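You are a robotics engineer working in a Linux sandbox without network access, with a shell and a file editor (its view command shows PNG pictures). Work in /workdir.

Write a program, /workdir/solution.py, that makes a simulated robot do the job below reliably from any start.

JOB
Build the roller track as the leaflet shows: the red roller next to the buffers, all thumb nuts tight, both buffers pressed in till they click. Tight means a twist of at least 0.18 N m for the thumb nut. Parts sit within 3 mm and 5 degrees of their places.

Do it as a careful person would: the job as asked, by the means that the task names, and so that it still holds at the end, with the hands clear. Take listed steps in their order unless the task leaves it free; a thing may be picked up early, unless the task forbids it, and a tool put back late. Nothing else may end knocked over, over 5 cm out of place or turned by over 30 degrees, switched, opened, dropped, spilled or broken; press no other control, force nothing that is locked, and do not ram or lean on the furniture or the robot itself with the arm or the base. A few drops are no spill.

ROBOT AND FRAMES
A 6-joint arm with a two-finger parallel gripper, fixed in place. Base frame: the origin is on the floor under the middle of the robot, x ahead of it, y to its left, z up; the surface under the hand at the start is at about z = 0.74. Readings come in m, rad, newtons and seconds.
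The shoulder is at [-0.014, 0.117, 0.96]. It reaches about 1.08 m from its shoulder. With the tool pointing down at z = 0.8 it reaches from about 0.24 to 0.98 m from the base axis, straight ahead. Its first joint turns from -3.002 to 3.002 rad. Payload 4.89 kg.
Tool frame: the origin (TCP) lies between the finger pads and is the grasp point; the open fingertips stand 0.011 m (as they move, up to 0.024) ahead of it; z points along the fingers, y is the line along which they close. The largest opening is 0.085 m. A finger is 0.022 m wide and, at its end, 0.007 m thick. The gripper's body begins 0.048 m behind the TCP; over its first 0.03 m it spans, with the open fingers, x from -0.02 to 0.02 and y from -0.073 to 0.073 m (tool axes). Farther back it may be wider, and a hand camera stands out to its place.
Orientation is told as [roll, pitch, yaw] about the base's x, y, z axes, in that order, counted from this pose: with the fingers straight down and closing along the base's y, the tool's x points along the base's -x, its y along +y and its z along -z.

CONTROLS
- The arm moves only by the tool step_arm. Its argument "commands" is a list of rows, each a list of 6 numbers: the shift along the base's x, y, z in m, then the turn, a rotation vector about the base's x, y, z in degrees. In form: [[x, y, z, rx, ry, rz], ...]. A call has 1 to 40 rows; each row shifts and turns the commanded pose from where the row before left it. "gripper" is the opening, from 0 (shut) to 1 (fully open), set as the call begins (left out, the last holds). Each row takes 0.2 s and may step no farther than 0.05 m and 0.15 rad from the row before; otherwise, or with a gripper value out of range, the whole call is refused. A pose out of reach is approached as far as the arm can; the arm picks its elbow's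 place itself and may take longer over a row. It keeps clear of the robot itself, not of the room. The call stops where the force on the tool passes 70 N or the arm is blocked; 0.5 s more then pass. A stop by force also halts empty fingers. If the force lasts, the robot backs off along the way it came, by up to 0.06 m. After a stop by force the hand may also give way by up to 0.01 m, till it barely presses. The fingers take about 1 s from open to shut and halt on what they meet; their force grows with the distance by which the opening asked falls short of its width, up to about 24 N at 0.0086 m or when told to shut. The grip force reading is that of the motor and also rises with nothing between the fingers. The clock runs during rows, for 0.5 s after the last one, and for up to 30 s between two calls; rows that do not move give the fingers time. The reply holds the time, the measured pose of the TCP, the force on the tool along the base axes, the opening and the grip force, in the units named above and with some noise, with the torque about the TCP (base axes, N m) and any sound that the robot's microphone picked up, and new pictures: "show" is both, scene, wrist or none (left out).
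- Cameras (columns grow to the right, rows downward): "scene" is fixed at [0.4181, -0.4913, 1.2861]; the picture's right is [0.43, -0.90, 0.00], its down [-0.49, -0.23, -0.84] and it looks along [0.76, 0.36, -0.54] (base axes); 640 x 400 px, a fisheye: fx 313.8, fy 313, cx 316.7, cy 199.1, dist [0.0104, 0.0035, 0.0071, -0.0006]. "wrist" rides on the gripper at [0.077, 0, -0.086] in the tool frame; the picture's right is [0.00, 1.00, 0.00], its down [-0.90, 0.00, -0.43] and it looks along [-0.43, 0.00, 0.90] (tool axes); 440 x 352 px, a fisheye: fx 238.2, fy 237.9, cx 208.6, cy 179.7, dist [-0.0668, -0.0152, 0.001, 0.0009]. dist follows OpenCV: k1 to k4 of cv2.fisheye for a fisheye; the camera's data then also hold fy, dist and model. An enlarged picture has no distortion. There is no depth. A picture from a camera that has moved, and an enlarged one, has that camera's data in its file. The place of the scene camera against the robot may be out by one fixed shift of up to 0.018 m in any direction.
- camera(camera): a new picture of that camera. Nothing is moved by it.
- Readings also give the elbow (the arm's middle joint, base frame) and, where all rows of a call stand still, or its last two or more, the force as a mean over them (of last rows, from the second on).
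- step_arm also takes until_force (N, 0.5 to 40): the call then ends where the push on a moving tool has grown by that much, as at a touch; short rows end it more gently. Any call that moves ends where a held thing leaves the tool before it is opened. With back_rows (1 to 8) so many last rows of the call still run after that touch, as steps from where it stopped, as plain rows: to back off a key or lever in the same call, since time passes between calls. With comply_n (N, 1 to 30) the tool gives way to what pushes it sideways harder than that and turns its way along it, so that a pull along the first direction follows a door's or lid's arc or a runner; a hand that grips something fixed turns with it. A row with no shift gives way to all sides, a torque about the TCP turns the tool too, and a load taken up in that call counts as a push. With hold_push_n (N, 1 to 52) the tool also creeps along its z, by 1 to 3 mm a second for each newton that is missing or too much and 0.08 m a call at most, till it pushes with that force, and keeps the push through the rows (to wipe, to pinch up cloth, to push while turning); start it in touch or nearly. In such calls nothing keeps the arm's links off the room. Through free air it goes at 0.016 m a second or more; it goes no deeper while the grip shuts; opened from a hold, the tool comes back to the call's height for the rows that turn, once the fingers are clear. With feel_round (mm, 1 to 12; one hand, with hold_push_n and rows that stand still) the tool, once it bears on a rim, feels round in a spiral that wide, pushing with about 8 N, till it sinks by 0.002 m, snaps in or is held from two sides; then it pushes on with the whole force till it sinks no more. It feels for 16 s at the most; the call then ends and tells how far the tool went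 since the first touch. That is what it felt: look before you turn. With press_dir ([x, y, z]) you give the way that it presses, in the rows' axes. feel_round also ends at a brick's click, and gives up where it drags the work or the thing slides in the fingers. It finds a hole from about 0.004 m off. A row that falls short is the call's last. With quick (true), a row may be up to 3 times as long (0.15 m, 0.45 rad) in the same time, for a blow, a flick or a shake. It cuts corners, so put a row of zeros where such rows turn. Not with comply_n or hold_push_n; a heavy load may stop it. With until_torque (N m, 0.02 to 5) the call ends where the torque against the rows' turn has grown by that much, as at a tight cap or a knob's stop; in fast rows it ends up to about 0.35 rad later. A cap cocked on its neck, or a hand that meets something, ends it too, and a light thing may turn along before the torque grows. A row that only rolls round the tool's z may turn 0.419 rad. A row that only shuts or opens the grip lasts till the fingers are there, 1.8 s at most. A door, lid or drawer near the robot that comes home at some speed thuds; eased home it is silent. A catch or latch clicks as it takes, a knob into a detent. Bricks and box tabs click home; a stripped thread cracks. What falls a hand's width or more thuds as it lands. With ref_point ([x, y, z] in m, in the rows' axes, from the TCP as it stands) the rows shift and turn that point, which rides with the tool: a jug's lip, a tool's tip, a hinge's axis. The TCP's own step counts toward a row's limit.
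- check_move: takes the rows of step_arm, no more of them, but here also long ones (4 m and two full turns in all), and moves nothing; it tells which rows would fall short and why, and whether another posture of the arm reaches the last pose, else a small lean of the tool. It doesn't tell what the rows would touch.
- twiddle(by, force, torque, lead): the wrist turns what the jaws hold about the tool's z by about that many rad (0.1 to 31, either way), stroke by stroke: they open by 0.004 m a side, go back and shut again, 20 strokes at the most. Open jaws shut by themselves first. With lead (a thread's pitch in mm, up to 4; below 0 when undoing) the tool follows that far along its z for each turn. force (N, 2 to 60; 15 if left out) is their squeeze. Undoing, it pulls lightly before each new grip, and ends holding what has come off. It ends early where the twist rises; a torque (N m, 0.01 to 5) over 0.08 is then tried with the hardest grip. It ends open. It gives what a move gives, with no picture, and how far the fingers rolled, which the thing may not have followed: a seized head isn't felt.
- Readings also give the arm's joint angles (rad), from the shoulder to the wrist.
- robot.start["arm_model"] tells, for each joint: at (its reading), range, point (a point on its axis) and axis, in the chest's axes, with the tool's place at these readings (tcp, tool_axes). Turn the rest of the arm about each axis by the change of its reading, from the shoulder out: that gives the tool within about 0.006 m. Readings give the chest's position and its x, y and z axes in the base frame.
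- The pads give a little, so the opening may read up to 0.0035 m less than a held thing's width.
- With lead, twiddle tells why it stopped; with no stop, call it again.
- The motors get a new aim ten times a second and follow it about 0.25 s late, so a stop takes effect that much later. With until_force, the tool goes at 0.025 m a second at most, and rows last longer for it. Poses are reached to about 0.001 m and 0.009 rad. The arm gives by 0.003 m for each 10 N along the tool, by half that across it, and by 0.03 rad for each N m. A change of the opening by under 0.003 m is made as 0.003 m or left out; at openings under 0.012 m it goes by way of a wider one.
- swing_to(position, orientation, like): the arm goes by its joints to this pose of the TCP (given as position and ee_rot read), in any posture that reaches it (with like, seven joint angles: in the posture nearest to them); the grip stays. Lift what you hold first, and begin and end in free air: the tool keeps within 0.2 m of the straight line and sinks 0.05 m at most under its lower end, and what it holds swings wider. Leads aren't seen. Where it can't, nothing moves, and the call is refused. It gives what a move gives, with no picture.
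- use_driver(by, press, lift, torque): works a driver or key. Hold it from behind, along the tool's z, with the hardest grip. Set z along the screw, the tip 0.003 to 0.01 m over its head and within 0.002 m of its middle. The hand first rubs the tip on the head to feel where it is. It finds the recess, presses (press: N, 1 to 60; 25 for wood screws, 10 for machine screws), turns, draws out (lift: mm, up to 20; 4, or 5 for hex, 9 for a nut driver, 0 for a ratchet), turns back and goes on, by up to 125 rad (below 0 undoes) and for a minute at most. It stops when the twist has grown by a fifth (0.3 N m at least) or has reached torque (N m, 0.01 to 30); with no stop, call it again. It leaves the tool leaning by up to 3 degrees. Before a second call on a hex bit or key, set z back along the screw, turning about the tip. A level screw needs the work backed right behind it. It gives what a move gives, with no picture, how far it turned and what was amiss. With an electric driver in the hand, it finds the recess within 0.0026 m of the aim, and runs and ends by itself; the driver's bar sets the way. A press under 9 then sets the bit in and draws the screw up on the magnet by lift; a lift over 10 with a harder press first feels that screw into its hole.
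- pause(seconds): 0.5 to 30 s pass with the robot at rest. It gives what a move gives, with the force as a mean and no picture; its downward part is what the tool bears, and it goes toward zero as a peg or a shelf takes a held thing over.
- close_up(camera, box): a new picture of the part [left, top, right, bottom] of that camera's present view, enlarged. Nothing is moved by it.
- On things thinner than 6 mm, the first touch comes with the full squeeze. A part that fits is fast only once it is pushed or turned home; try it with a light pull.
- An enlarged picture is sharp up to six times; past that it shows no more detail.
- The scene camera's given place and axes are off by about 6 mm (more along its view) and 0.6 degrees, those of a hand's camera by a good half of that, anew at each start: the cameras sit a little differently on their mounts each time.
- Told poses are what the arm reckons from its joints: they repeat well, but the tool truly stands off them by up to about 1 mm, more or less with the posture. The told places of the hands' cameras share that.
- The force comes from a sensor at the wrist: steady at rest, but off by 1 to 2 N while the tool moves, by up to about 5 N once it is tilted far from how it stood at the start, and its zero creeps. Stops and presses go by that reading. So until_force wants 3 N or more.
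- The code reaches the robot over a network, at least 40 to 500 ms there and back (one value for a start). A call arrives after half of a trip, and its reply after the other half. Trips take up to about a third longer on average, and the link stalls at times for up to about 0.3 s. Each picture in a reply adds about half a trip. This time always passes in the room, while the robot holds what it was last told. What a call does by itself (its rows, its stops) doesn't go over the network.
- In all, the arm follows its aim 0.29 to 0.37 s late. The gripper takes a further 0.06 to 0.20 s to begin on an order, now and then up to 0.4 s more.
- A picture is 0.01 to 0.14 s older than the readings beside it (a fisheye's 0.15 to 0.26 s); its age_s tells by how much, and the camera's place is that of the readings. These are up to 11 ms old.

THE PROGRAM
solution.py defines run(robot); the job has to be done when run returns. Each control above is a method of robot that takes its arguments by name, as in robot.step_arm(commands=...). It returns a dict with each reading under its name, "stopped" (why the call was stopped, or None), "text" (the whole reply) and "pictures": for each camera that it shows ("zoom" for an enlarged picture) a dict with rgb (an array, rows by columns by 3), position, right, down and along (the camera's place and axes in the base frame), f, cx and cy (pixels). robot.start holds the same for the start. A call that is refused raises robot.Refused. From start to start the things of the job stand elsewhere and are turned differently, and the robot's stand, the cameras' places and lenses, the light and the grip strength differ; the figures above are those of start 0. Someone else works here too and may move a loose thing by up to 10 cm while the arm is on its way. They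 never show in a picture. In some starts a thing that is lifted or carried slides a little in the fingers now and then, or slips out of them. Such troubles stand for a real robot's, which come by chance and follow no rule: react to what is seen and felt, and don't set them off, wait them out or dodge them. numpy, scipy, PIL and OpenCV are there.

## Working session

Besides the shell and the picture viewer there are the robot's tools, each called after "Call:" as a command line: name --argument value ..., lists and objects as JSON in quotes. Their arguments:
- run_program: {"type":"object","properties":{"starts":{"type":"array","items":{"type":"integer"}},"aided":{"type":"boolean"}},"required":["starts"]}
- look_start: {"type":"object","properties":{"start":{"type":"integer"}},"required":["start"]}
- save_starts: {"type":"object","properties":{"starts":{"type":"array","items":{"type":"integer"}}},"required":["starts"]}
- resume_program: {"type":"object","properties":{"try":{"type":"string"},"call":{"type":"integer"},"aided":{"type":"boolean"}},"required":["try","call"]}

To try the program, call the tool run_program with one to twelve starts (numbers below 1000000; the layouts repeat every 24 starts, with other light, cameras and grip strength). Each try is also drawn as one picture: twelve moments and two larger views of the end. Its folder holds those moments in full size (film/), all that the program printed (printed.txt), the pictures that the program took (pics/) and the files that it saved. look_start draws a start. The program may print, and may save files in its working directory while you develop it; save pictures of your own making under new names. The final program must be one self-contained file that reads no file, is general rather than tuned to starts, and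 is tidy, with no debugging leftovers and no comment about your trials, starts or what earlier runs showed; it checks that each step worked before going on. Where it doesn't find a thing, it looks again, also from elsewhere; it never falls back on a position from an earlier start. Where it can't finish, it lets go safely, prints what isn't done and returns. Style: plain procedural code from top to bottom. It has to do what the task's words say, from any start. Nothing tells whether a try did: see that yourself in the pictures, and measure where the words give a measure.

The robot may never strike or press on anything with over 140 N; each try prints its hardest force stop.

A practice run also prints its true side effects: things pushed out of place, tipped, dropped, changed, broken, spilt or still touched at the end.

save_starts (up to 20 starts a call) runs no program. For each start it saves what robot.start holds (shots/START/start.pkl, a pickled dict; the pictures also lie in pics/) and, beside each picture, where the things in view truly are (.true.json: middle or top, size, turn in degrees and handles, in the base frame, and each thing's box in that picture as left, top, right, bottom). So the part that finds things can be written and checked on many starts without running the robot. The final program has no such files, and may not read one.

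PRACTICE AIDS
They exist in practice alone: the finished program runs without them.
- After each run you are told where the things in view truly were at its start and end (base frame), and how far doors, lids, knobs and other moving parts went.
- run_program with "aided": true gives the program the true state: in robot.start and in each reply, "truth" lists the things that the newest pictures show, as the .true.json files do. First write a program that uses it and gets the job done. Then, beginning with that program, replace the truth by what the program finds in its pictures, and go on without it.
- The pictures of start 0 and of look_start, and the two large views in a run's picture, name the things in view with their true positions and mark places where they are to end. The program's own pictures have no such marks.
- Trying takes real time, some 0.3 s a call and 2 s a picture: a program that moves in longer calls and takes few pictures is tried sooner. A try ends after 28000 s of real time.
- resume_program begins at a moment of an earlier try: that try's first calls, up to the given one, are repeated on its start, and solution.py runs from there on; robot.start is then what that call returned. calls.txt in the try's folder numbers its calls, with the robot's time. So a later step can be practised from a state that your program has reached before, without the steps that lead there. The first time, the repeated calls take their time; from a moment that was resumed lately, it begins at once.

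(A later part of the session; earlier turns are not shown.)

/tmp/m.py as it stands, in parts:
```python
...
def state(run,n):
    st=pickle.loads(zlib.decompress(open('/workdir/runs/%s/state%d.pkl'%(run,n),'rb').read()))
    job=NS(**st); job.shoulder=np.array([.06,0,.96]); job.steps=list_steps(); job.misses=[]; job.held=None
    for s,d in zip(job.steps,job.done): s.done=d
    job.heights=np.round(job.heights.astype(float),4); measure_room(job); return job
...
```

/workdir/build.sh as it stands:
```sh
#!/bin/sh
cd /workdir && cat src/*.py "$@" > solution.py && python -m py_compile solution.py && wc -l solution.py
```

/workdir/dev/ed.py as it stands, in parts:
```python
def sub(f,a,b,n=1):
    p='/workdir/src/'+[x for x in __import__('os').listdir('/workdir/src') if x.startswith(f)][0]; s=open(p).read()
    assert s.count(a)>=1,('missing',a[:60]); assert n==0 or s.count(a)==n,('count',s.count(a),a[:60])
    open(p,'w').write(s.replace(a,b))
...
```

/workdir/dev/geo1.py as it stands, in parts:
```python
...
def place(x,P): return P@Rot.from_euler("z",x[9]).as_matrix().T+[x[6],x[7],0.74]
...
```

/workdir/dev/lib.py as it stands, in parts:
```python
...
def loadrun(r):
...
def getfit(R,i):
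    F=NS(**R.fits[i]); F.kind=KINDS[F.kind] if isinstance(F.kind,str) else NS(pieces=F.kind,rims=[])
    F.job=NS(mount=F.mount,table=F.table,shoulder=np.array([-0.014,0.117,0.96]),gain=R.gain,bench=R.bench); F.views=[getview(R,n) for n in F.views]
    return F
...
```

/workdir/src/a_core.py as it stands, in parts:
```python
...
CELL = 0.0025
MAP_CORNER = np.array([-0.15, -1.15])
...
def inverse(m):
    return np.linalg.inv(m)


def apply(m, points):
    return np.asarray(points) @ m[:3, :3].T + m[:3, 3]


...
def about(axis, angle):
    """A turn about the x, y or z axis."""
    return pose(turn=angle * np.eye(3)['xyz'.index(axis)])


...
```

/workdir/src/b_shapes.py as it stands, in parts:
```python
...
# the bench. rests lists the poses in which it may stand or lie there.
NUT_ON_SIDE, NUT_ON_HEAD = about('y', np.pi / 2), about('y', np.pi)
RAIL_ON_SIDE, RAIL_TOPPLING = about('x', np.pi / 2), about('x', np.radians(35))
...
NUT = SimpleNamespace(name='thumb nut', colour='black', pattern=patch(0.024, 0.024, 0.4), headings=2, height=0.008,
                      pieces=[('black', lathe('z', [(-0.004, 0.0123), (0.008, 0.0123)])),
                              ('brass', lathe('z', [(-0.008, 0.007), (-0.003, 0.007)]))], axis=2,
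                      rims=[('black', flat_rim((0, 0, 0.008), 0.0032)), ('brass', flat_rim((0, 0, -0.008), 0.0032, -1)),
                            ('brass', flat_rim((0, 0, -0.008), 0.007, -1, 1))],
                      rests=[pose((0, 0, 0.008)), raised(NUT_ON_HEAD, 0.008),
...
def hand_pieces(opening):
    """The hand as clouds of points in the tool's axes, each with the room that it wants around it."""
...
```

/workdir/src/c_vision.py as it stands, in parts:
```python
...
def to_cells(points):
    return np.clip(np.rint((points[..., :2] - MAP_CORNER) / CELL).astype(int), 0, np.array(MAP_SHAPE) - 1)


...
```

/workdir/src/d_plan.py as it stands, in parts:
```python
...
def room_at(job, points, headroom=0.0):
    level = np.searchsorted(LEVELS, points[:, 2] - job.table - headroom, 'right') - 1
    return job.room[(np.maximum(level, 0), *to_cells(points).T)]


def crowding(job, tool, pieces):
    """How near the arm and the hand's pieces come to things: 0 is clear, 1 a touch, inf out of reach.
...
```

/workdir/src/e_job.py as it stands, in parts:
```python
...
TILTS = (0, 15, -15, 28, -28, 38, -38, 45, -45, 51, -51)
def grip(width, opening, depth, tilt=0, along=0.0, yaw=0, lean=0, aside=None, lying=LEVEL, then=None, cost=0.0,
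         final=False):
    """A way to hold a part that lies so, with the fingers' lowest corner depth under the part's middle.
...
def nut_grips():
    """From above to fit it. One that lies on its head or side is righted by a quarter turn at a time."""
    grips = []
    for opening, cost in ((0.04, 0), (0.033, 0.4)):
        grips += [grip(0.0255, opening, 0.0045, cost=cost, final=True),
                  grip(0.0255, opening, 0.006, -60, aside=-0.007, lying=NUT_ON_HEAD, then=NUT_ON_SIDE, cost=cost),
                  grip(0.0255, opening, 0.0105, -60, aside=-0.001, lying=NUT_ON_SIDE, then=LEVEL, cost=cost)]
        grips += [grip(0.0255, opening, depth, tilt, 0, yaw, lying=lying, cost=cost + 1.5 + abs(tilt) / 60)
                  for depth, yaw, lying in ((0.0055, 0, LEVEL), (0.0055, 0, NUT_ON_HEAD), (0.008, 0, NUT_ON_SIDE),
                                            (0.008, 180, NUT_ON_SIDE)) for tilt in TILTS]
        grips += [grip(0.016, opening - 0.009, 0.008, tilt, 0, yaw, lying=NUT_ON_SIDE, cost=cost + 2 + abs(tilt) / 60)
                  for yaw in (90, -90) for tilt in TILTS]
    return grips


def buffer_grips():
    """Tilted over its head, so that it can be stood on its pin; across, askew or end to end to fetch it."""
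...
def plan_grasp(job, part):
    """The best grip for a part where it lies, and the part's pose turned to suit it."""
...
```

View /tmp/o.png

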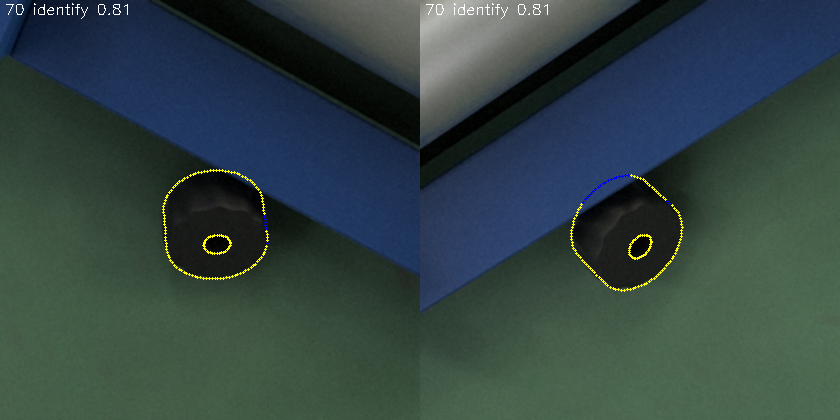

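```bash
cd /workdir && cat dev/restore.py; echo ------; cat dev/resume.py; echo ------; cat dev/inject.py; echo -----; cat dev/ed.py; grep -n "pick thumb nut\|STEP\|INJ\|inject" runs/037_start40/log.txt | head -60
```

```text
def find_frame(job):
    import zlib
    st = pickle.loads(zlib.decompress(open('/workdir/runs/%s/state%d.pkl' % (_FROM, _DONE), 'rb').read()))
    for step, d in zip(job.steps, st.pop('done')): step.done = d
    vars(job).update(st); job.heights = np.round(job.heights.astype(float), 4)
    job.views = [SimpleNamespace(**{**v, 'rgb': v['rgb'].astype(np.float32)}) for v in pickle.load(open('/workdir/runs/%s/views%d.pkl' % (_FROM, job.surveys), 'rb'))]
    job.lens = snap(job); measure_room(job); job.misses = []
    return True
_do_step = do_step
def do_step(job, step):
    if not step.done: _do_step(job, step)
------
def find_frame(job):
    R = pickle.load(open('/workdir/runs/%s/dev.pkl' % _FROM, 'rb'))
    job.gain = R['gain']; job.mount = R['fits'][2]['mount']; job.frame = R['frame']; job.table = R['table']; job.leaflet = R['leaflet']
    job.heights = R['heights'].astype(float); job.bench = R['bench']
    for step in job.steps[:_DONE]: step.done = True
    measure_room(job); set_opening(job, 0.085); travel(job, hand_pose((0.5, 0, 1.1), 0))
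    job.lens = snap(job); survey(job); look_at_frame(job); calibrate(job); _save(0, job, 0)
    return True
_do_step = do_step
def do_step(job, step):
    if not step.done: _do_step(job, step)
------

# drops parts on purpose, in mid-travel
_P = {'thumb nut': 0.45, 'buffer': 0.4, 'guide rail': 0.45, 'steel roller': 0.12, 'red roller': 0.2}
def _armed(r, job, part):
    if 'rng' not in _S: _S['rng'] = np.random.default_rng(int(abs(job.eye[0] * 1e7 + job.gain[0] * 1e8)))
    step = sum(s.done for s in job.steps)
    _S['armed'] = r and _S.get('dropped') != step and _S['rng'].random() < _P[part.kind.name]
    if _S['armed']: _S['dropped'] = step
_wrap('pick', _armed)
def _step_arm(s, **k):
    job = _S.get('job'); rows = k['commands']
    _S['calls'] += 1; _S['args'] = k
    if _S.get('armed') and job.held and len(rows) > 8 and 'until_force' not in k:
        _S['armed'] = False
        n = int(_S['rng'].integers(1, len(rows) - 5))
        s.r.step_arm(commands=rows[:n]); _S['calls'] += 2
        s.r.step_arm(commands=rows[n:n + 2], gripper=min((job.width + 0.01) / 0.085, 1))
        r = dict(s.r.step_arm(commands=[STILL], gripper=0)); r['stopped'] = 'INJECTED: the held thing left the tool'
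        return r
    return s.r.step_arm(**k)
_Robot.step_arm = _step_arm
-----
def sub(f,a,b,n=1):
    p='/workdir/src/'+[x for x in __import__('os').listdir('/workdir/src') if x.startswith(f)][0]; s=open(p).read()
    assert s.count(a)>=1,('missing',a[:60]); assert n==0 or s.count(a)==n,('count',s.count(a),a[:60])
    open(p,'w').write(s.replace(a,b))
def func(f,name,new):
    import re
    p='/workdir/src/'+[x for x in __import__('os').listdir('/workdir/src') if x.startswith(f)][0]; s=open(p).read()
    m=re.search(r'^def %s\(.*?(?=^\n\n|\Z)'%name,s,re.S|re.M); assert m,name
    open(p,'w').write(s[:m.start()]+new.strip('\n')+'\n'+s[m.end():])
29: 188.3 c72 STEP steel roller True
49: 264.4 c104 STEP steel roller True
69: 340.9 c137 STEP steel roller True
99: 465.3 c189 STEP steel roller True
128: 600.0 c242 STEP steel roller True
137: 640.1 c259    reply INJECTED: the held thing left the tool {} [] [0.5127, 0.0724, 0.8899] [0.1, -0.2, -0.7] 0.0
160: 714.3 c293 STEP red roller True
191: 845.3 c346 STEP guide rail True
213: 925.6 c379 STEP guide rail True
218: 944.9 c388   fit 53 pick thumb nut share 0.97 moved [0.   0.15 0.   0.   0.   0.  ] at [720.84 155.63 748.  ]
221: 958.5 c393  pick thumb nut True 0.0248
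223: 964.2 c396    reply INJECTED: the held thing left the tool {} [] [0.697, -0.0757, 0.8729] [0.5, -0.4, -0.6] 0.0
230: 984.1 c407   fit 55 pick thumb nut share 0.97 moved [0.26 0.44 0.   0.   0.   0.  ] at [713.24  -4.76 748.  ]
233: 997.7 c412  pick thumb nut True 0.0256
252:1215.0 c436 STEP thumb nut True
256:1232.7 c445   fit 61 pick thumb nut share 0.98 moved [ 0.12  0.2   0.   -0.    0.    0.  ] at [681.44 326.98 748.  ]
259:1246.1 c450  pick thumb nut True 0.0248
261:1251.8 c453    reply INJECTED: the held thing left the tool {} [] [0.6116, 0.1203, 0.8611] [0.0, 0.0, -0.5] 0.0
268:1272.7 c464   fit 63 pick thumb nut share 0.68 moved [ 0.21  0.02  0.   -0.    0.    0.  ] at [640.85 180.53 748.  ]
271:1286.2 c469  pick thumb nut True 0.0252
290:1503.2 c492 STEP thumb nut True
294:1519.7 c501   fit 69 pick thumb nut share 0.98 moved [-0.08 -0.03  0.    0.    0.    0.  ] at [733.92 274.76 748.  ]
297:1533.3 c506  pick thumb nut True 0.0256
299:1542.2 c509    reply INJECTED: the held thing left the tool {} [] [0.5684, -0.3267, 0.8897] [0.3, 0.1, -1.3] 0.0
306:1564.3 c520   fit 71 pick thumb nut share 0.79 moved [-0.05  0.18  0.04  0.26  0.15 -0.  ] at [ 672.55 -239.52  750.86]
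309:1571.8 c523  pick thumb nut False 0.04
313:1589.9 c532   fit 73 pick thumb nut share 0.81 moved [-0.34  0.16  0.37  0.22  0.15 -0.  ] at [ 672.61 -239.51  750.49]
316:1597.5 c535  pick thumb nut False 0.04
320:1616.0 c544   fit 75 pick thumb nut share 0.76 moved [ 0.2   0.19 -0.25  0.52  0.16 -0.  ] at [ 672.52 -239.31  751.28]
323:1623.6 c547  pick thumb nut False 0.0328
327:1643.4 c556   fit 77 pick thumb nut share 0.81 moved [ 0.22  0.09 -0.09  0.21  0.03 -0.  ] at [ 672.4  -239.14  751.29]
330:1651.0 c559  pick thumb nut False 0.04
334:1671.2 c568   fit 79 pick thumb nut share 0.81 moved [-0.46  0.22  0.29  0.19  0.46 -0.  ] at [ 672.47 -239.34  751.16]
337:1680.8 c572  pick thumb nut False 0.04
341:1702.7 c581   fit 81 pick thumb nut share 0.71 moved [ 0.29 -0.    0.32 -0.27  0.7  -0.  ] at [ 672.62 -239.59  750.98]
344:1710.3 c584  pick thumb nut False 0.04
348:1737.7 c593   fit 83 pick thumb nut share 0.75 moved [ 0.18  0.21  0.13  0.66 -0.53 -0.  ] at [ 672.3  -239.48  751.06]
351:1745.2 c596  pick thumb nut False 0.04
355:1767.5 c605   fit 85 pick thumb nut share 0.88 moved [-0.19  0.08  0.25 -0.05 -0.02  0.  ] at [ 672.62 -239.55  750.27]
358:1777.1 c609  pick thumb nut False 0.04
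362:1797.9 c618   fit 87 pick thumb nut share 0.80 moved [-0.68  0.53  0.63  0.54  0.41  0.  ] at [ 672.31 -239.15  751.77]
365:1807.3 c622  pick thumb nut False 0.04
369:1825.0 c631   fit 89 pick thumb nut share 0.77 moved [ 0.29  0.12 -0.28  0.04  0.05 -0.  ] at [ 672.56 -239.42  750.82]
372:1832.5 c634  pick thumb nut False 0.0328
376:1852.9 c643   fit 91 pick thumb nut share 0.79 moved [-0.2   0.21  0.17  0.52  0.47 -0.  ] at [ 672.65 -239.36  751.27]
379:1860.5 c646  pick thumb nut False 0.04
380:1860.5 c646 STEP thumb nut False
```

```bash
cd /workdir && cp -r src /tmp/src_before && cat > /tmp/e.py <<'EOF'
exec(open('/workdir/dev/ed.py').read())
sub('b', "NUT_ON_SIDE, NUT_ON_HEAD = about('y', np.pi / 2), about('y', np.pi)", "NUT_ASKEW, NUT_ON_SIDE, NUT_ON_HEAD = (about('y', angle) for angle in np.radians([36, 90, 180]))")
sub('e', """                  for yaw in (90, -90) for tilt in TILTS]
    return grips
""", """                  for yaw in (90, -90) for tilt in TILTS]
        grips += [grip(0.0255, opening, 0.006, tilt, 0, yaw, lying=NUT_ASKEW, cost=cost + 2.5 + abs(tilt) / 60)
                  for yaw in range(0, 360, 10) for tilt in TILTS[:3]]
    return grips
""")
EOF
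python /tmp/e.py && cat > /tmp/t.py <<'EOF'
__name__='x'
exec(open('/tmp/m.py').read())
import time
job=state('037_start40',10); R=loadrun('037_start40'); F=getfit(R,70)
job.frame=R.frame
part=NS(kind=NUT,place=F.place,leaning=True)
print(apply(inverse(job.frame),F.place[:3,3])*1e3, (inverse(job.frame)@F.place)[:3,2])
t=time.time(); h,p=plan_grasp(job,part); print(time.time()-t)
tool=p@h.tool
print(h.cost,crowding(job,tool,hand_pieces(h.opening)),h.opening,(inverse(job.frame)@tool).round(3))
for cloud,m in hand_pieces(h.opening): 
    pts=apply(tool,cloud); print(m, room_at(job,pts,m/2).min()*1e3, (pts[:,2].min()-job.table)*1e3)
EOF
python /tmp/t.py
```

```text
[-187.62   13.64   10.83] [-0.48 -0.34  0.81]
1.5596261024475098
2.9 23.193923950195312 0.033 [[ 0.96 -0.28 -0.01 -0.19]
 [-0.28 -0.96  0.02  0.01]
 [-0.01 -0.01 -1.    0.03]
 [ 0.    0.    0.    1.  ]]
0.004 -5.0 4.952439986316337
0.004 -5.4922495 5.493173662771023
0.004 -13.999999 9.932072957470117
0.004 -6.9999995 10.548098664823534
0.008 33.492245 34.71998198768888
0.008 15.992249 35.44552337634943
0.012 33.492245 49.51064682909389
0.012 12.492249 50.345703899061675
0.012 62.953487 77.95447727660043
0.02 207.5 107.96823916560427
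0.02 255.0 109.97858947585193
```

```bash
cd /workdir && cat >> /tmp/t.py <<'EOF'
c=to_cells(F.place[:3,3]); s=(slice(c[0]-30,c[0]+31),slice(c[1]-30,c[1]+31))
j2=state('037_start40',10); print(vec(inverse(j2.frame)@R.frame))
ims=[]
for a in (np.clip(job.heights[s]/0.05,0,1), np.clip(0.5+job.room[0][s]/0.04,0,1), np.clip(0.5+job.room[1][s]/0.04,0,1), np.clip(R.heights[s].astype(float)/0.05,0,1)):
    im=cv2.resize(cv2.cvtColor((a*255).astype(np.uint8),cv2.COLOR_GRAY2BGR),None,fx=6,fy=6,interpolation=cv2.INTER_NEAREST)
    def px(q): return tuple((((q[:2]-MAP_CORNER)/CELL-c+30.5)*6)[::-1].astype(int).tolist())
    cv2.circle(im,px(F.place[:3,3]),int(12.3/2.5*6),(0,0,255))
    cv2.line(im,px(apply(job.frame,[-.175,-.09,0])),px(apply(job.frame,[-.175,.09,0])),(255,0,0))
    for cloud,m in hand_pieces(h.opening)[:2]:
        for q in apply(tool,cloud): cv2.circle(im,px(q),1,(0,255,0))
    ims.append(im)
cv2.imwrite('/tmp/o.png',np.hstack(ims))
EOF
python /tmp/t.py | tail -1
```

```text
[ 0.  0.  0. -0. -0.  0.]
```

View /tmp/o.png

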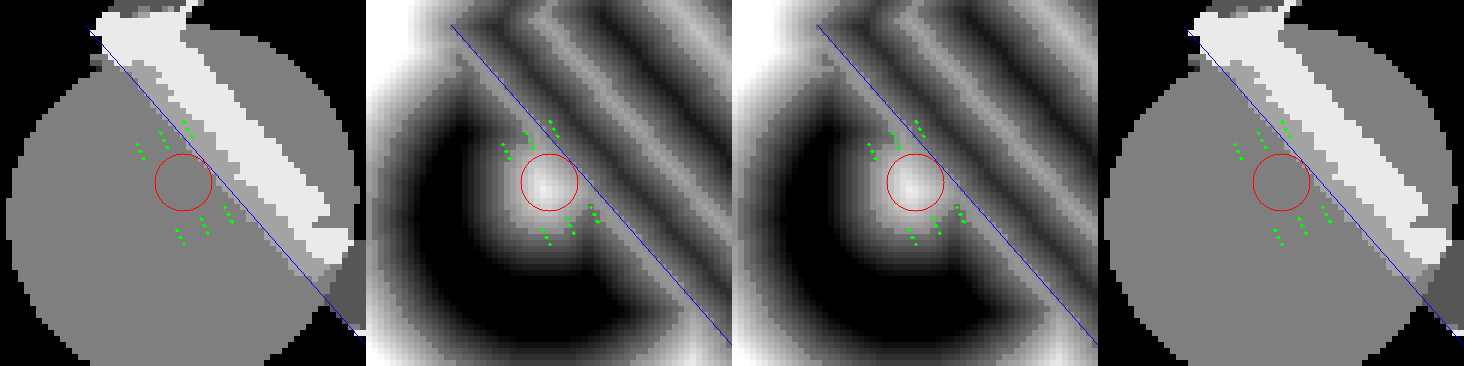

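```bash
cd /workdir && cat > /tmp/t.py <<'EOF'
__name__='x'
exec(open('/tmp/m.py').read())
job=state('037_start40',9); R=loadrun('037_start40'); F=getfit(R,70)
job.frame=R.frame; job.steps[9].done=True
part=NS(kind=NUT,place=F.place,leaning=True)
h,p=plan_grasp(job,part)
tool=p@h.tool
print(h.cost,crowding(job,tool,hand_pieces(h.opening)),h.opening,(inverse(job.frame)@tool).round(3))
for cloud,m in hand_pieces(h.opening)[:4]: 
    pts=apply(tool,cloud); print(m, room_at(job,pts,m/2).min()*1e3, (pts[:,2].min()-job.table)*1e3, apply(inverse(job.frame),pts)[:,0].max()*1e3)
c=to_cells(F.place[:3,3]); s=(slice(c[0]-30,c[0]+31),slice(c[1]-30,c[1]+31))
ims=[]
for a in (np.clip(job.heights[s]/0.05,0,1), np.clip(0.5+job.room[0][s]/0.04,0,1)):
    im=cv2.resize(cv2.cvtColor((a*255).astype(np.uint8),cv2.COLOR_GRAY2BGR),None,fx=6,fy=6,interpolation=cv2.INTER_NEAREST)
    def px(q): return tuple((((q[:2]-MAP_CORNER)/CELL-c+30.5)*6)[::-1].astype(int).tolist())
    cv2.circle(im,px(F.place[:3,3]),int(12.3/2.5*6),(0,0,255))
    cv2.line(im,px(apply(job.frame,[-.175,-.09,0])),px(apply(job.frame,[-.175,.09,0])),(255,0,0))
    for cloud,m in hand_pieces(h.opening)[:2]:
        for q in apply(tool,cloud): cv2.circle(im,px(q),1,(0,255,0))
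    ims.append(im)
cv2.imwrite('/tmp/o.png',np.hstack(ims))
EOF
python /tmp/t.py
```

```text
2.5 0.9900174885988235 0.04 [[ 0.99 -0.07  0.09 -0.19]
 [-0.06 -0.99 -0.1   0.01]
 [ 0.1   0.09 -0.99  0.03]
 [ 0.    0.    0.    1.  ]]
0.004 3.4999998 7.074040495751666 -177.6961545925676
0.004 2.5 2.7022607147950684 -174.41052352131115
0.004 6.9999995 12.410890327674618 -182.11537030093496
0.004 3.4999998 7.522018314561896 -178.44111619974512
```

View /tmp/o.png

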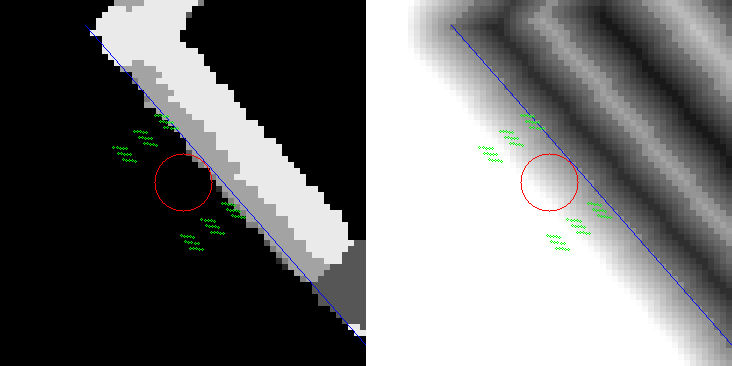

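```bash
cd /workdir && sed -n 505,514p runs/037_start40/calls.txt | cut -c1-160; (echo "_FROM, _DONE = '037_start40', 10"; cat dev/restore.py) > /tmp/restore.py && ./build.sh /tmp/restore.py dev/hook.py
```

```text
505 1530.6 s step_arm
506 1533.3 s step_arm
507 1538.9 s step_arm
508 1540.5 s step_arm
509 1542.2 s step_arm
510 1544.6 s step_arm
511 1545.0 s camera
512 1548.0 s step_arm
513 1548.4 s camera
514 1549.2 s close_up
1374 solution.py
```

Call:
resume_program --try "037_start40" --call 510

```text
start 40: the program ran to its end; ended at 2570 s after 273 calls; force stops 0; side effects: none; picture: runs/038_start40/film.png
truly, at the start (base frame, m): track frame middle [0.558, -0.089, 0.775], turned 131.0 degrees; steel roller middle [0.559, 0.295, 0.766], turned -101.0 degrees; steel roller middle [0.537, 0.177, 0.766], turned -101.0 degrees; steel roller middle [0.668, -0.425, 0.758], turned 176.0 degrees; steel roller middle [0.64, -0.555, 0.766], turned -83.0 degrees; steel roller middle [0.638, -0.64, 0.761], turned 128.0 degrees; red roller middle [0.548, 0.236, 0.766], turned -101.0 degrees; guide rail middle [0.775, -0.144, 0.748], turned -87.0 degrees; guide rail middle [0.849, -0.253, 0.748], turned -88.0 degrees; thumb nut middle [0.792, 0.17, 0.748], turned -40.0 degrees; thumb nut middle [0.734, 0.274, 0.748], turned -160.0 degrees; thumb nut middle [0.72, 0.155, 0.748], turned -166.0 degrees; thumb nut middle [0.681, 0.326, 0.748], turned -178.0 degrees; rubber buffer middle [0.97, -0.407, 0.75], turned -53.0 degrees; rubber buffer middle [0.948, -0.537, 0.75], turned 143.0 degrees
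truly, at the end (base frame, m): track frame middle [0.558, -0.089, 0.775], turned 131.0 degrees; steel roller middle [0.607, -0.146, 0.776], turned 131.0 degrees; steel roller middle [0.641, -0.183, 0.776], turned -49.0 degrees; steel roller middle [0.574, -0.109, 0.776], turned 131.0 degrees; steel roller middle [0.542, -0.07, 0.776], turned -49.0 degrees; steel roller middle [0.509, -0.033, 0.776], turned 131.0 degrees; red roller middle [0.476, 0.006, 0.776], turned 131.0 degrees; guide rail middle [0.619, -0.035, 0.792], turned -49.0 degrees; guide rail middle [0.497, -0.142, 0.792], turned -49.0 degrees; thumb nut middle [0.431, -0.067, 0.808], turned 99.0 degrees; thumb nut middle [0.563, -0.218, 0.808], turned 111.0 degrees; thumb nut middle [0.685, -0.111, 0.808], turned 157.0 degrees; thumb nut middle [0.553, 0.039, 0.808], turned 108.0 degrees; rubber buffer middle [0.478, 0.057, 0.782], turned 103.0 degrees; rubber buffer middle [0.424, 0.009, 0.782], turned 93.0 degrees; roller cradle middle [0.549, 0.238, 0.755], turned -101.0 degrees
truly, parts that move: paper lid turns from 0 (shut) to 100 (open) degrees: -0 at the start, -0 to -0 on the way, -0 at the end
The roller track is built.
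```

```bash
cd /workdir && grep -v "search\|descend free" runs/038_start40/log.txt | head -40 | cut -c1-200; grep -n "NUT_ASKEW" src/*.py; ls runs | tail -3
```

```text
1544.6 c2  find_frame True
1544.6 c2 STEP steel roller True
1544.6 c2 STEP steel roller True
1544.6 c2 STEP steel roller True
1544.6 c2 STEP steel roller True
1544.6 c2 STEP steel roller True
1544.6 c2 STEP red roller True
1544.6 c2 STEP guide rail True
1544.6 c2 STEP guide rail True
1544.6 c2 STEP thumb nut True
1544.6 c2 STEP thumb nut True
1554.8 c8   fit 0 identify thumb nut share 0.82 leaning up 36 at [ 672.53 -239.46  750.67]
1554.8 c8   grasp cost 1.97 crowd 10.83 open 40 final False tilt 12 r 0.658 spare 0.227 [ -7.53   0.    20.83   0.   -28.     0.  ]
1567.7 c11   fit 1 pick thumb nut share 0.81 moved [-0.13  0.14  0.11  0.28  0.09 -0.  ] at [ 672.57 -239.29  750.81]
1571.4 c12    reply stopped in row 10: FORCE {} [] [0.6796, -0.2387, 0.7897] [0.9, -0.4, 0.0] 0.04
1571.4 c12   descend TOUCH off [ 0.26  0.04 17.8 ] [-0.12 -0.12 -0.05]
1575.3 c14  pick thumb nut False 0.04
1583.3 c20   fit 2 identify thumb nut share 0.82 leaning up 36 at [ 672.46 -239.48  751.09]
1583.3 c20   grasp cost 2.53 crowd 9.23 open 33 final False tilt 10 r 0.658 spare 0.274 [-10.36   0.    20.17   0.   -38.     0.  ]
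1596.4 c23   fit 3 pick thumb nut share 0.75 moved [ 0.17  0.19 -0.18  0.5  -0.09 -0.  ] at [ 672.55 -239.37  750.82]
1600.0 c24    reply stopped in row 9: FORCE {} [] [0.677, -0.2377, 0.7914] [0.5, -1.4, -0.3] 0.0328
1600.0 c24   descend TOUCH off [ 0.04 -0.28 18.42] [ 0.07  0.08 -0.47]
1603.9 c26  pick thumb nut False 0.0328
1612.0 c32   fit 4 identify thumb nut share 0.81 leaning up 36 at [ 672.22 -239.43  751.86]
1612.0 c32   grasp cost 2.75 crowd 9.58 open 40 final False tilt 11 r 0.657 spare 0.298 [-13.64   2.78  14.82   9.4  -47.64 -50.73]
1624.0 c35   fit 5 pick thumb nut share 0.72 moved [ 0.32  0.14 -0.15  0.7  -0.71 -0.  ] at [ 672.39 -239.26  751.57]
1634.8 c39   shut 0.0279
1638.9 c41  pick thumb nut False 0.0404
1647.0 c47   fit 6 identify thumb nut share 0.85 leaning up 35 at [ 671.69 -240.23  750.28]
1647.0 c47   grasp cost 2.90 crowd 4.33 open 33 final False tilt 3 r 0.657 spare 0.272 [-10.57   0.    14.54  12.56 -34.51 -38.65]
1661.4 c50   fit 7 pick thumb nut share 0.81 moved [-0.25  0.05  0.35  0.02  0.14  0.  ] at [ 671.68 -240.2   750.72]
1665.1 c51    reply stopped in row 10: FORCE {} [] [0.672, -0.2412, 0.786] [-0.4, -1.3, 1.0] 0.0331
1665.1 c51   descend TOUCH off [ 0.76 -0.13 17.34] [-0.07  0.17 -0.19]
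1669.0 c53  pick thumb nut False 0.0331
1677.0 c59   fit 8 identify thumb nut share 0.86 leaning up 35 at [ 671.84 -240.18  749.74]
1677.0 c59   grasp cost 2.90 crowd 5.56 open 33 final False tilt 6 r 0.657 spare 0.282 [-10.57   0.    14.54  12.56 -34.51 -38.65]
1689.7 c62   fit 9 pick thumb nut share 0.78 moved [-0.21 -0.01  0.38 -0.01 -0.02 -0.  ] at [ 671.88 -240.16  750.17]
1698.2 c65    reply stopped in row 6: FORCE {} [] [0.6721, -0.2384, 0.7693] [1.2, -1.9, -1.3] 0.0331
1698.2 c65   descend TOUCH off [ 0.37 -0.06  1.25] [-0.25 -0.14 -0.06]
1701.8 c67   shut 0.0276
src/b_shapes.py:46:NUT_ASKEW, NUT_ON_SIDE, NUT_ON_HEAD = (about('y', angle) for angle in np.radians([36, 90, 180]))
src/e_job.py:54:        grips += [grip(0.0255, opening, 0.006, tilt, 0, yaw, lying=NUT_ASKEW, cost=cost + 2.5 + abs(tilt) / 60)
037_start37
037_start40
038_start40
```

```bash
cd /workdir && grep -v "search\|descend free" runs/038_start40/log.txt | sed -n 41,100p | cut -c1-200
```

```text
1705.9 c69  pick thumb nut False 0.0331
1713.9 c75   fit 10 identify thumb nut share 0.82 leaning up 33 at [ 671.24 -240.62  750.67]
1713.9 c75   grasp cost 2.90 crowd 5.57 open 33 final False tilt 10 r 0.657 spare 0.261 [-10.57   0.    14.54 -43.62 -15.87 134.24]
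1727.8 c78   fit 11 pick thumb nut share 0.55 moved [-0.54 -0.09  0.4   0.23  0.18 -0.  ] at [ 671.   -240.56  751.3 ]
1736.0 c81    reply stopped in row 5: FORCE {} [] [0.6703, -0.2384, 0.772] [1.2, -2.3, -3.1] 0.0331
1736.0 c81   descend TOUCH off [ 0.04 -0.8   2.99] [ 0.07  0.42 -0.23]
1739.7 c83   shut 0.0256
1742.4 c84  pick thumb nut True 0.0256
1742.4 c84   carry 46 over 0
1760.3 c88    reply stopped in row 3: FORCE {} [] [0.5701, -0.3704, 0.7754] [0.1, -0.8, -0.4] 0.0256
1760.3 c88   descend TOUCH off [ 0.1  -0.4  12.84] [ 0.   -0.   -0.09]
1764.5 c90  put_down None
1775.8 c96   fit 12 identify thumb nut share 0.96  up 0 at [ 563.38 -368.19  748.  ]
1775.8 c96   grasp cost 0.00 crowd 0.00 open 40 final True tilt 0 r 0.624 spare 0.305 [ 0.    0.   19.48  0.    0.    0.  ]
1784.1 c99   fit 13 pick thumb nut share 0.97 moved [ 0.25  0.44  0.   -0.    0.    0.  ] at [ 563.87 -368.05  748.  ]
1794.9 c103   shut 0.0252
1797.7 c104  pick thumb nut True 0.0252
1797.7 c104   carry 5 over 1
1803.6 c107   fit 14 frame_in_place assembly share 0.82 moved [ 0.44 -0.66 -0.   -0.   -0.   -0.1 ] at [559.1  -88.97 740.  ]
1803.6 c108   fit 15 measure_load thumb nut share 0.95 moved [-0.11  0.28 -0.    0.    0.   -0.  ] at [ 564.12 -217.89  838.5 ]
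1811.5 c111    reply stopped in row 3: FORCE {} [] [0.564, -0.2183, 0.8336] [0.4, -0.1, -0.2] 0.0252
1811.5 c111   descend TOUCH off [-0.35  0.23  5.8 ] [0.06 0.11 0.22]
1811.5 c111  lower_home True
1878.6 c112    reply  {'fingers rolled': 18.326, 'strokes': 7} [] [0.5634, -0.2182, 0.8313] [0.0, 0.0, -0.9] 0.038
1945.2 c114    reply  {'fingers rolled': 15.708, 'strokes': 6} [] [0.5634, -0.2178, 0.8299] [0.0, -0.7, -1.0] 0.0376
1983.1 c116    reply the twist at the wrist rose to the torque asked for {'fingers rolled': 3.665, 'strokes': 4} [] [0.564, -0.218, 0.8311] [-0.4, -0.4, -0.4] 0.0376
1992.0 c120   fit 16 look_at_frame assembly share 0.55 moved [ 0.43  0.1   0.   -0.   -0.   -0.11] at [558.54 -89.48 740.  ]
1992.0 c120   fit 17 look_at_frame assembly share 0.55 moved [ -1.57 -10.06   0.    -0.    -0.    -0.81] at [558.52 -89.44 740.  ]
1995.8 c121   shut 0.0
2009.2 c126    pushed [0.5637, -0.2184, 0.8402] [0.6, -1.0, 3.7]
2014.0 c128  press_home True
2014.0 c128  check_seat True
2014.0 c128 STEP thumb nut True
2024.8 c134   fit 18 identify thumb nut share 0.96  up 0 at [792.52 169.99 748.  ]
2024.8 c134   grasp cost 0.00 crowd 0.00 open 40 final True tilt 0 r 0.752 spare 0.174 [ 0.    0.   19.48  0.    0.    0.  ]
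2032.5 c137   fit 19 pick thumb nut share 0.97 moved [-0.02  0.37  0.    0.    0.    0.  ] at [792.5  170.36 748.  ]
2043.4 c141   shut 0.0252
2046.1 c142  pick thumb nut True 0.0252
2046.1 c142   carry 33 over 1
2057.5 c145   fit 20 frame_in_place assembly share 0.82 moved [-0.11 -0.44  0.    0.    0.    0.02] at [558.94 -89.28 740.  ]
2057.5 c146   fit 21 measure_load thumb nut share 0.94 moved [-0.04  0.31 -0.    0.    0.   -0.  ] at [432.13 -67.26 839.5 ]
2065.4 c149    reply stopped in row 3: FORCE {} [] [0.4322, -0.0677, 0.8332] [0.2, -0.1, -4.3] 0.0252
2065.4 c149   descend TOUCH off [ 0.36 -0.05  5.3 ] [ 0.29  0.17 -0.23]
2065.4 c149  lower_home True
2132.2 c150    reply  {'fingers rolled': 18.326, 'strokes': 7} [] [0.4316, -0.0676, 0.8339] [0.3, -0.9, -0.4] 0.038
2199.5 c152    reply  {'fingers rolled': 15.708, 'strokes': 6} [] [0.4305, -0.0672, 0.8293] [-0.6, -1.2, -0.2] 0.0376
2249.3 c154    reply the twist at the wrist rose to the torque asked for {'fingers rolled': 6.632, 'strokes': 5} [] [0.4313, -0.0679, 0.8299] [-0.1, -1.0, -0.2] 0.0376
2257.9 c158   fit 22 look_at_frame assembly share 0.56 moved [ 0.24 -0.01 -0.   -0.    0.   -0.03] at [558.39 -89.29 740.  ]
2257.9 c158   fit 23 look_at_frame assembly share 0.56 moved [-1.56 -6.54 -0.    0.    0.   -0.84] at [558.4  -89.28 740.  ]
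2261.6 c159   shut 0.0
2275.0 c164    pushed [0.4317, -0.0669, 0.84] [-1.5, -0.4, 4.9]
2279.9 c166  press_home True
2279.9 c166  check_seat True
2279.9 c166 STEP thumb nut True
2291.3 c172   fit 24 identify buffer share 0.77  up 0 at [ 974.23 -410.99  750.  ]
2291.3 c172   grasp cost 3.17 crowd 0.16 open 72 final False tilt 58 r 1.002 spare 0.006 [ -6.    -4.48  15.1   21.95  21.95 -88.04]
2302.6 c175   fit 25 pick buffer share 0.87 moved [ 0.15 -0.36  0.65 -0.    0.    0.  ] at [ 973.81 -411.49  750.38]
2314.5 c179   shut 0.052
2317.2 c180  pick buffer True 0.052
2317.2 c180   carry 29 over 0
```

```bash
cd /workdir && cat > /tmp/e.py <<'EOF'
exec(open('/workdir/dev/ed.py').read())
sub('e', "grip(0.0255, opening, 0.006, tilt, 0, yaw, lying=NUT_ASKEW", "grip(0.027, opening, 0.006, tilt, 0, yaw, lying=NUT_ASKEW")
EOF
python /tmp/e.py && ./build.sh && awk 'length>120' solution.py; grep -n "open(\|pickle\|truth\|_S\[\|start [0-9]\|trial\|TODO\|print(" solution.py; python -m pyflakes solution.py 2>&1 | head; sed -n '/^def nut_grips/,/^def buffer_grips/p' solution.py; md5sum solution.py
```

```text
1277 solution.py
539:    trials = [(along, 0, 0) for along in (0, 0.012, -0.012, 0.024, -0.024)]
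540:    trials += [(0, lift, slope) for slope in ((0, 0.4, -0.4) if kind.axis == 0 else [0]) for lift in LIFTS]
542:    for along, lift, slope in trials:
557:def footprint(points, margin=0.0):
606:        heights[footprint(bodies[0], 0.01)] = 0
608:        heights[footprint(apply(job.frame, corners(FRAME)), 0.006)] = 0
613:        heights[footprint(ignore, 0.005)] = 0
615:        under = footprint(body)
734:        job.bench = footprint(ground[mat | job.bench])
1085:        job.heights[footprint(apply(spot, body))] = 2 * height
1272:        print('The robot refused a call:', refusal)
1277:    print('Not fitted: ' + ', '.join(missing) if missing else 'The roller track is built.')
python3.13: No module named pyflakes
def nut_grips():
    """From above to fit it. One that lies on its head or side is righted by a quarter turn at a time."""
    grips = []
    for opening, cost in ((0.04, 0), (0.033, 0.4)):
        grips += [grip(0.0255, opening, 0.0045, cost=cost, final=True),
                  grip(0.0255, opening, 0.006, -60, aside=-0.007, lying=NUT_ON_HEAD, then=NUT_ON_SIDE, cost=cost),
                  grip(0.0255, opening, 0.0105, -60, aside=-0.001, lying=NUT_ON_SIDE, then=LEVEL, cost=cost)]
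        grips += [grip(0.0255, opening, depth, tilt, 0, yaw, lying=lying, cost=cost + 1.5 + abs(tilt) / 60)
                  for depth, yaw, lying in ((0.0055, 0, LEVEL), (0.0055, 0, NUT_ON_HEAD), (0.008, 0, NUT_ON_SIDE),
                                            (0.008, 180, NUT_ON_SIDE)) for tilt in TILTS]
        grips += [grip(0.016, opening - 0.009, 0.008, tilt, 0, yaw, lying=NUT_ON_SIDE, cost=cost + 2 + abs(tilt) / 60)
                  for yaw in (90, -90) for tilt in TILTS]
        grips += [grip(0.027, opening, 0.006, tilt, 0, yaw, lying=NUT_ASKEW, cost=cost + 2.5 + abs(tilt) / 60)
                  for yaw in range(0, 360, 10) for tilt in TILTS[:3]]
    return grips


def buffer_grips():
1b0a4abf5d196a3bafece14dac11ff64  solution.py
```

```bash
cd /workdir && sed -i 's/\btrials\b/offsets/g' src/c_vision.py && sed -n '/^def identify/,$p' src/c_vision.py && ./build.sh && md5sum solution.py; for r in runs/036_start*; do echo $r $(grep -c -i "click" $r/log.txt) $(grep -c "rose to the torque" $r/log.txt) $(grep -ci "crack" $r/log.txt); done; grep -i click runs/038_start40/log.txt | cut -c1-200
```

```text
def identify(job, kind, spot, views):
    """Fits a part, lying on the bench or leaning on something, to two views of a spot. None if it isn't one."""
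    sight = np.mean([view.told[:3, 3] for view in views], axis=0) - spot[:3, 3]
    offsets = [(along, 0, 0) for along in (0, 0.012, -0.012, 0.024, -0.024)]
    offsets += [(0, lift, slope) for slope in ((0, 0.4, -0.4) if kind.axis == 0 else [0]) for lift in LIFTS]
    best, most = None, 0.0
    for along, lift, slope in offsets:
        for rest in kind.rests:
            guess = pose(sight * (rest[2, 3] + lift - kind.height) / sight[2]) @ spot
            guess = guess @ pose((along, 0, 0), (0, slope, 0)) @ pose(turn=rest[:3, :3])
            place, share = fit(job, kind, guess, views, freedom_of(kind, guess, lift > 0))
            merit = share - 0.1 * (lift > 0) - 0.3 * (place[2, 2] < 0.7)
            if share > 0.55 and merit > most:
                best, most = SimpleNamespace(kind=kind, place=place, leaning=lift > 0, views=views, share=share), merit
        if best and best.share > 0.77:
            break
    return best


1277 solution.py
176648117a73c0e3338cfcefb6c67fac  solution.py
runs/036_start72 0 4 0
runs/036_start73 0 4 0
runs/036_start74 0 4 0
runs/036_start75 0 4 0
runs/036_start76 0 4 0
runs/036_start77 0 4 0
runs/036_start78 0 4 0
runs/036_start79 0 4 0
runs/036_start80 0 4 0
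runs/036_start81 0 4 0
runs/036_start82 0 4 0
runs/036_start83 0 4 0
```

```bash
cd /workdir && grep -rIl -i "click" runs/*/printed.txt runs/*/log.txt 2>/dev/null | head -20; echo ---; grep -rIh -i "click\|sound\|heard\|thud\|snap" runs/*/printed.txt runs/*/log.txt 2>/dev/null | cut -c1-260 | sort | uniq -c | sort -rn | head -20; echo ---; grep -v "search" runs/036_start72/log.txt | tail -24 | cut -c1-220
```

```text
---
      1 2605.3 c842    reply  {'heard': 'snap'} [] [0.7149, -0.3291, 0.8334] [-3.7, 3.4, 29.9] 0.0
      1 2597.9 c923    reply  {'heard': 'snap'} [] [0.7137, -0.329, 0.834] [-5.2, 5.0, 31.5] 0.0
      1 2572.7 c902    reply  {'heard': 'snap'} [] [0.3771, -0.09, 0.8334] [-5.4, 3.8, 30.0] 0.0
      1 2562.9 c270    reply  {'heard': 'snap'} [] [0.4243, 0.0094, 0.8343] [-6.3, 1.4, 29.7] 0.0
      1 2511.3 c948    reply  {'heard': 'snap'} [] [0.6482, 0.1304, 0.8332] [-5.8, 0.6, 29.8] 0.0
      1 2436.2 c771    reply  {'heard': 'snap'} [] [0.6655, -0.3819, 0.8336] [-5.9, 5.1, 31.0] 0.0
      1 2435.1 c843    reply  {'heard': 'snap'} [] [0.422, -0.0338, 0.8335] [-2.8, 1.4, 28.7] 0.0
      1 2434.8 c848    reply  {'heard': 'snap'} [] [0.6642, -0.3812, 0.8341] [-7.0, 5.9, 28.9] 0.0
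      1 2430.6 c783    reply  {'heard': 'snap'} [] [0.7099, -0.3642, 0.8333] [-3.9, 5.9, 30.1] 0.0
      1 2423.3 c217    reply  {'heard': 'snap'} [] [0.4795, 0.057, 0.8341] [-7.0, 0.6, 29.7] 0.0
      1 2407.8 c713    reply  {'heard': 'snap'} [] [0.5101, -0.3958, 0.8333] [-3.9, 3.5, 29.6] 0.0
      1 2371.3 c876    reply  {'heard': 'snap'} [] [0.7199, 0.1244, 0.8333] [-9.0, 0.5, 30.5] 0.0
      1 2369.9 c784    reply stopped in row 3: it sank and bears again, or is held from two sides; the commanded pose is now the measured one {'the tool went since the first touch': [0.0009, 0.0013, -0.001], 'heard': 'snap'} [] [0.6219, -0.0845, 0.8089] [-2.8, -0.8, 0
      1 2296.7 c731    reply  {'heard': 'snap'} [] [0.6489, -0.4031, 0.8332] [-6.6, 5.2, 30.1] 0.0
      1 2276.2 c661    reply  {'heard': 'snap'} [] [0.4452, -0.3637, 0.8334] [-4.1, 6.1, 30.1] 0.0
      1 2259.0 c735    reply stopped in row 3: it sank and bears again, or is held from two sides; the commanded pose is now the measured one {'the tool went since the first touch': [0.0, 0.0009, -0.0012], 'heard': 'snap'} [] [0.6781, -0.1155, 0.8091] [-1.0, -1.3, -0.
      1 2256.4 c722    reply  {'heard': 'snap'} [] [0.761, -0.2125, 0.833] [-5.6, 2.1, 29.3] 0.0
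      1 2254.3 c717    reply  {'heard': 'snap'} [] [0.5494, -0.0146, 0.8339] [-4.1, 3.2, 30.6] 0.0
      1 2220.4 c614    reply stopped in row 29: the held thing left the tool; the commanded pose is now the measured one {'heard': 'thud'} [] [0.431, -0.5082, 0.8281] [3.7, -1.6, 2.5] 0.0
      1 2204.8 c653    reply  {'heard': 'snap'} [] [0.4241, 0.0085, 0.8342] [-8.0, -1.6, 31.9] 0.0
---
1783.0 c531   carry 33 over 0
1797.9 c535    reply stopped in row 3: FORCE {} [] [0.7492, -0.0763, 0.768] [-0.3, -0.8, 0.0] 0.0184
1797.9 c535   descend TOUCH off [ 0.3  -0.07  5.43] [-0.17 -0.08  0.11]
1801.4 c537  put_down None
1809.7 c543   fit 74 identify buffer share 0.88  up 0 at [757.62 -72.86 750.  ]
1809.7 c543   grasp cost 0.24 crowd 0.34 open 34 final True tilt 60 r 0.701 spare 0.169 [17.64  0.   13.65  0.   60.    0.  ]
1818.6 c546   fit 75 pick buffer share 0.93 moved [ 0.61  0.32 -0.    0.   -0.   -0.73] at [757.42 -72.21 750.  ]
1825.8 c549   descend free off [ 0.19  0.08 -0.45] [-0.22  0.11  0.43]
1827.2 c550   shut 0.0184
1829.5 c551  pick buffer True 0.0184
1829.5 c551   carry 35 over 1
1840.7 c554   fit 76 frame_in_place assembly share 0.84 moved [-1.11 -0.52  0.    0.   -0.    0.13] at [ 566.71 -148.63  740.  ]
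1840.7 c555   fit 77 measure_load buffer share 0.74 moved [ 0.44  0.42 -0.   -0.   -0.    0.01] at [536.29  16.57 812.7 ]
1844.8 c557    reply stopped in row 4: FORCE {} [] [0.5292, 0.0279, 0.8065] [-1.8, 1.1, 2.2] 0.0196
1844.8 c557   descend TOUCH off [-0.47  0.1  11.38] [ 0.01 -0.13 -0.19]
1844.8 c557  lower_home True
1853.9 c561   fit 78 look_at_frame assembly share 0.91 moved [-0.35  0.26  0.    0.    0.    0.01] at [ 565.96 -147.84  740.  ]
1855.8 c562   shut 0.0
1864.7 c566   descend free off [-0.36 -0.2  -0.  ] [ 0.    0.11 -0.08]
1867.4 c567    pushed [0.5355, 0.0158, 0.8338] [-8.3, 1.8, 30.2]
1867.4 c567    reply  {'heard': 'snap'} [] [0.5355, 0.0158, 0.8338] [-8.3, 1.8, 30.2] 0.0
1871.7 c569  press_home True
1871.7 c569  check_seat True
1871.7 c569 STEP buffer True
```

```bash
cd /workdir && for r in runs/034_start* runs/036_start*; do echo $(basename $r) $(awk '/STEP/{ if ($0 ~ /buffer/) printf "%s ", (s? "snap@" w : "NONE"); s=0 } /heard.*snap/{ s=1; w=(p?"press":"other") } {p=($0 ~ /pushed/)}' $r/log.txt); done
```

```text
034_start60 snap@press snap@press
034_start61 snap@press snap@press
034_start62 snap@press snap@press
034_start63 snap@press snap@press
034_start64 snap@press snap@press
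034_start65 snap@press snap@press
034_start66 snap@press snap@press
034_start67 snap@press snap@press
034_start68 snap@press snap@press
034_start69 snap@press snap@press
034_start70 snap@press snap@press
034_start71 snap@press snap@press
036_start72 snap@press snap@press
036_start73 snap@press snap@press
036_start74 snap@press snap@press
036_start75 snap@press snap@press
036_start76 snap@press snap@press
036_start77 snap@press snap@press
036_start78 snap@press snap@press
036_start79 snap@press snap@press
036_start80 snap@press snap@press
036_start81 snap@press snap@press
036_start82 snap@press snap@press
036_start83 snap@press snap@press
```

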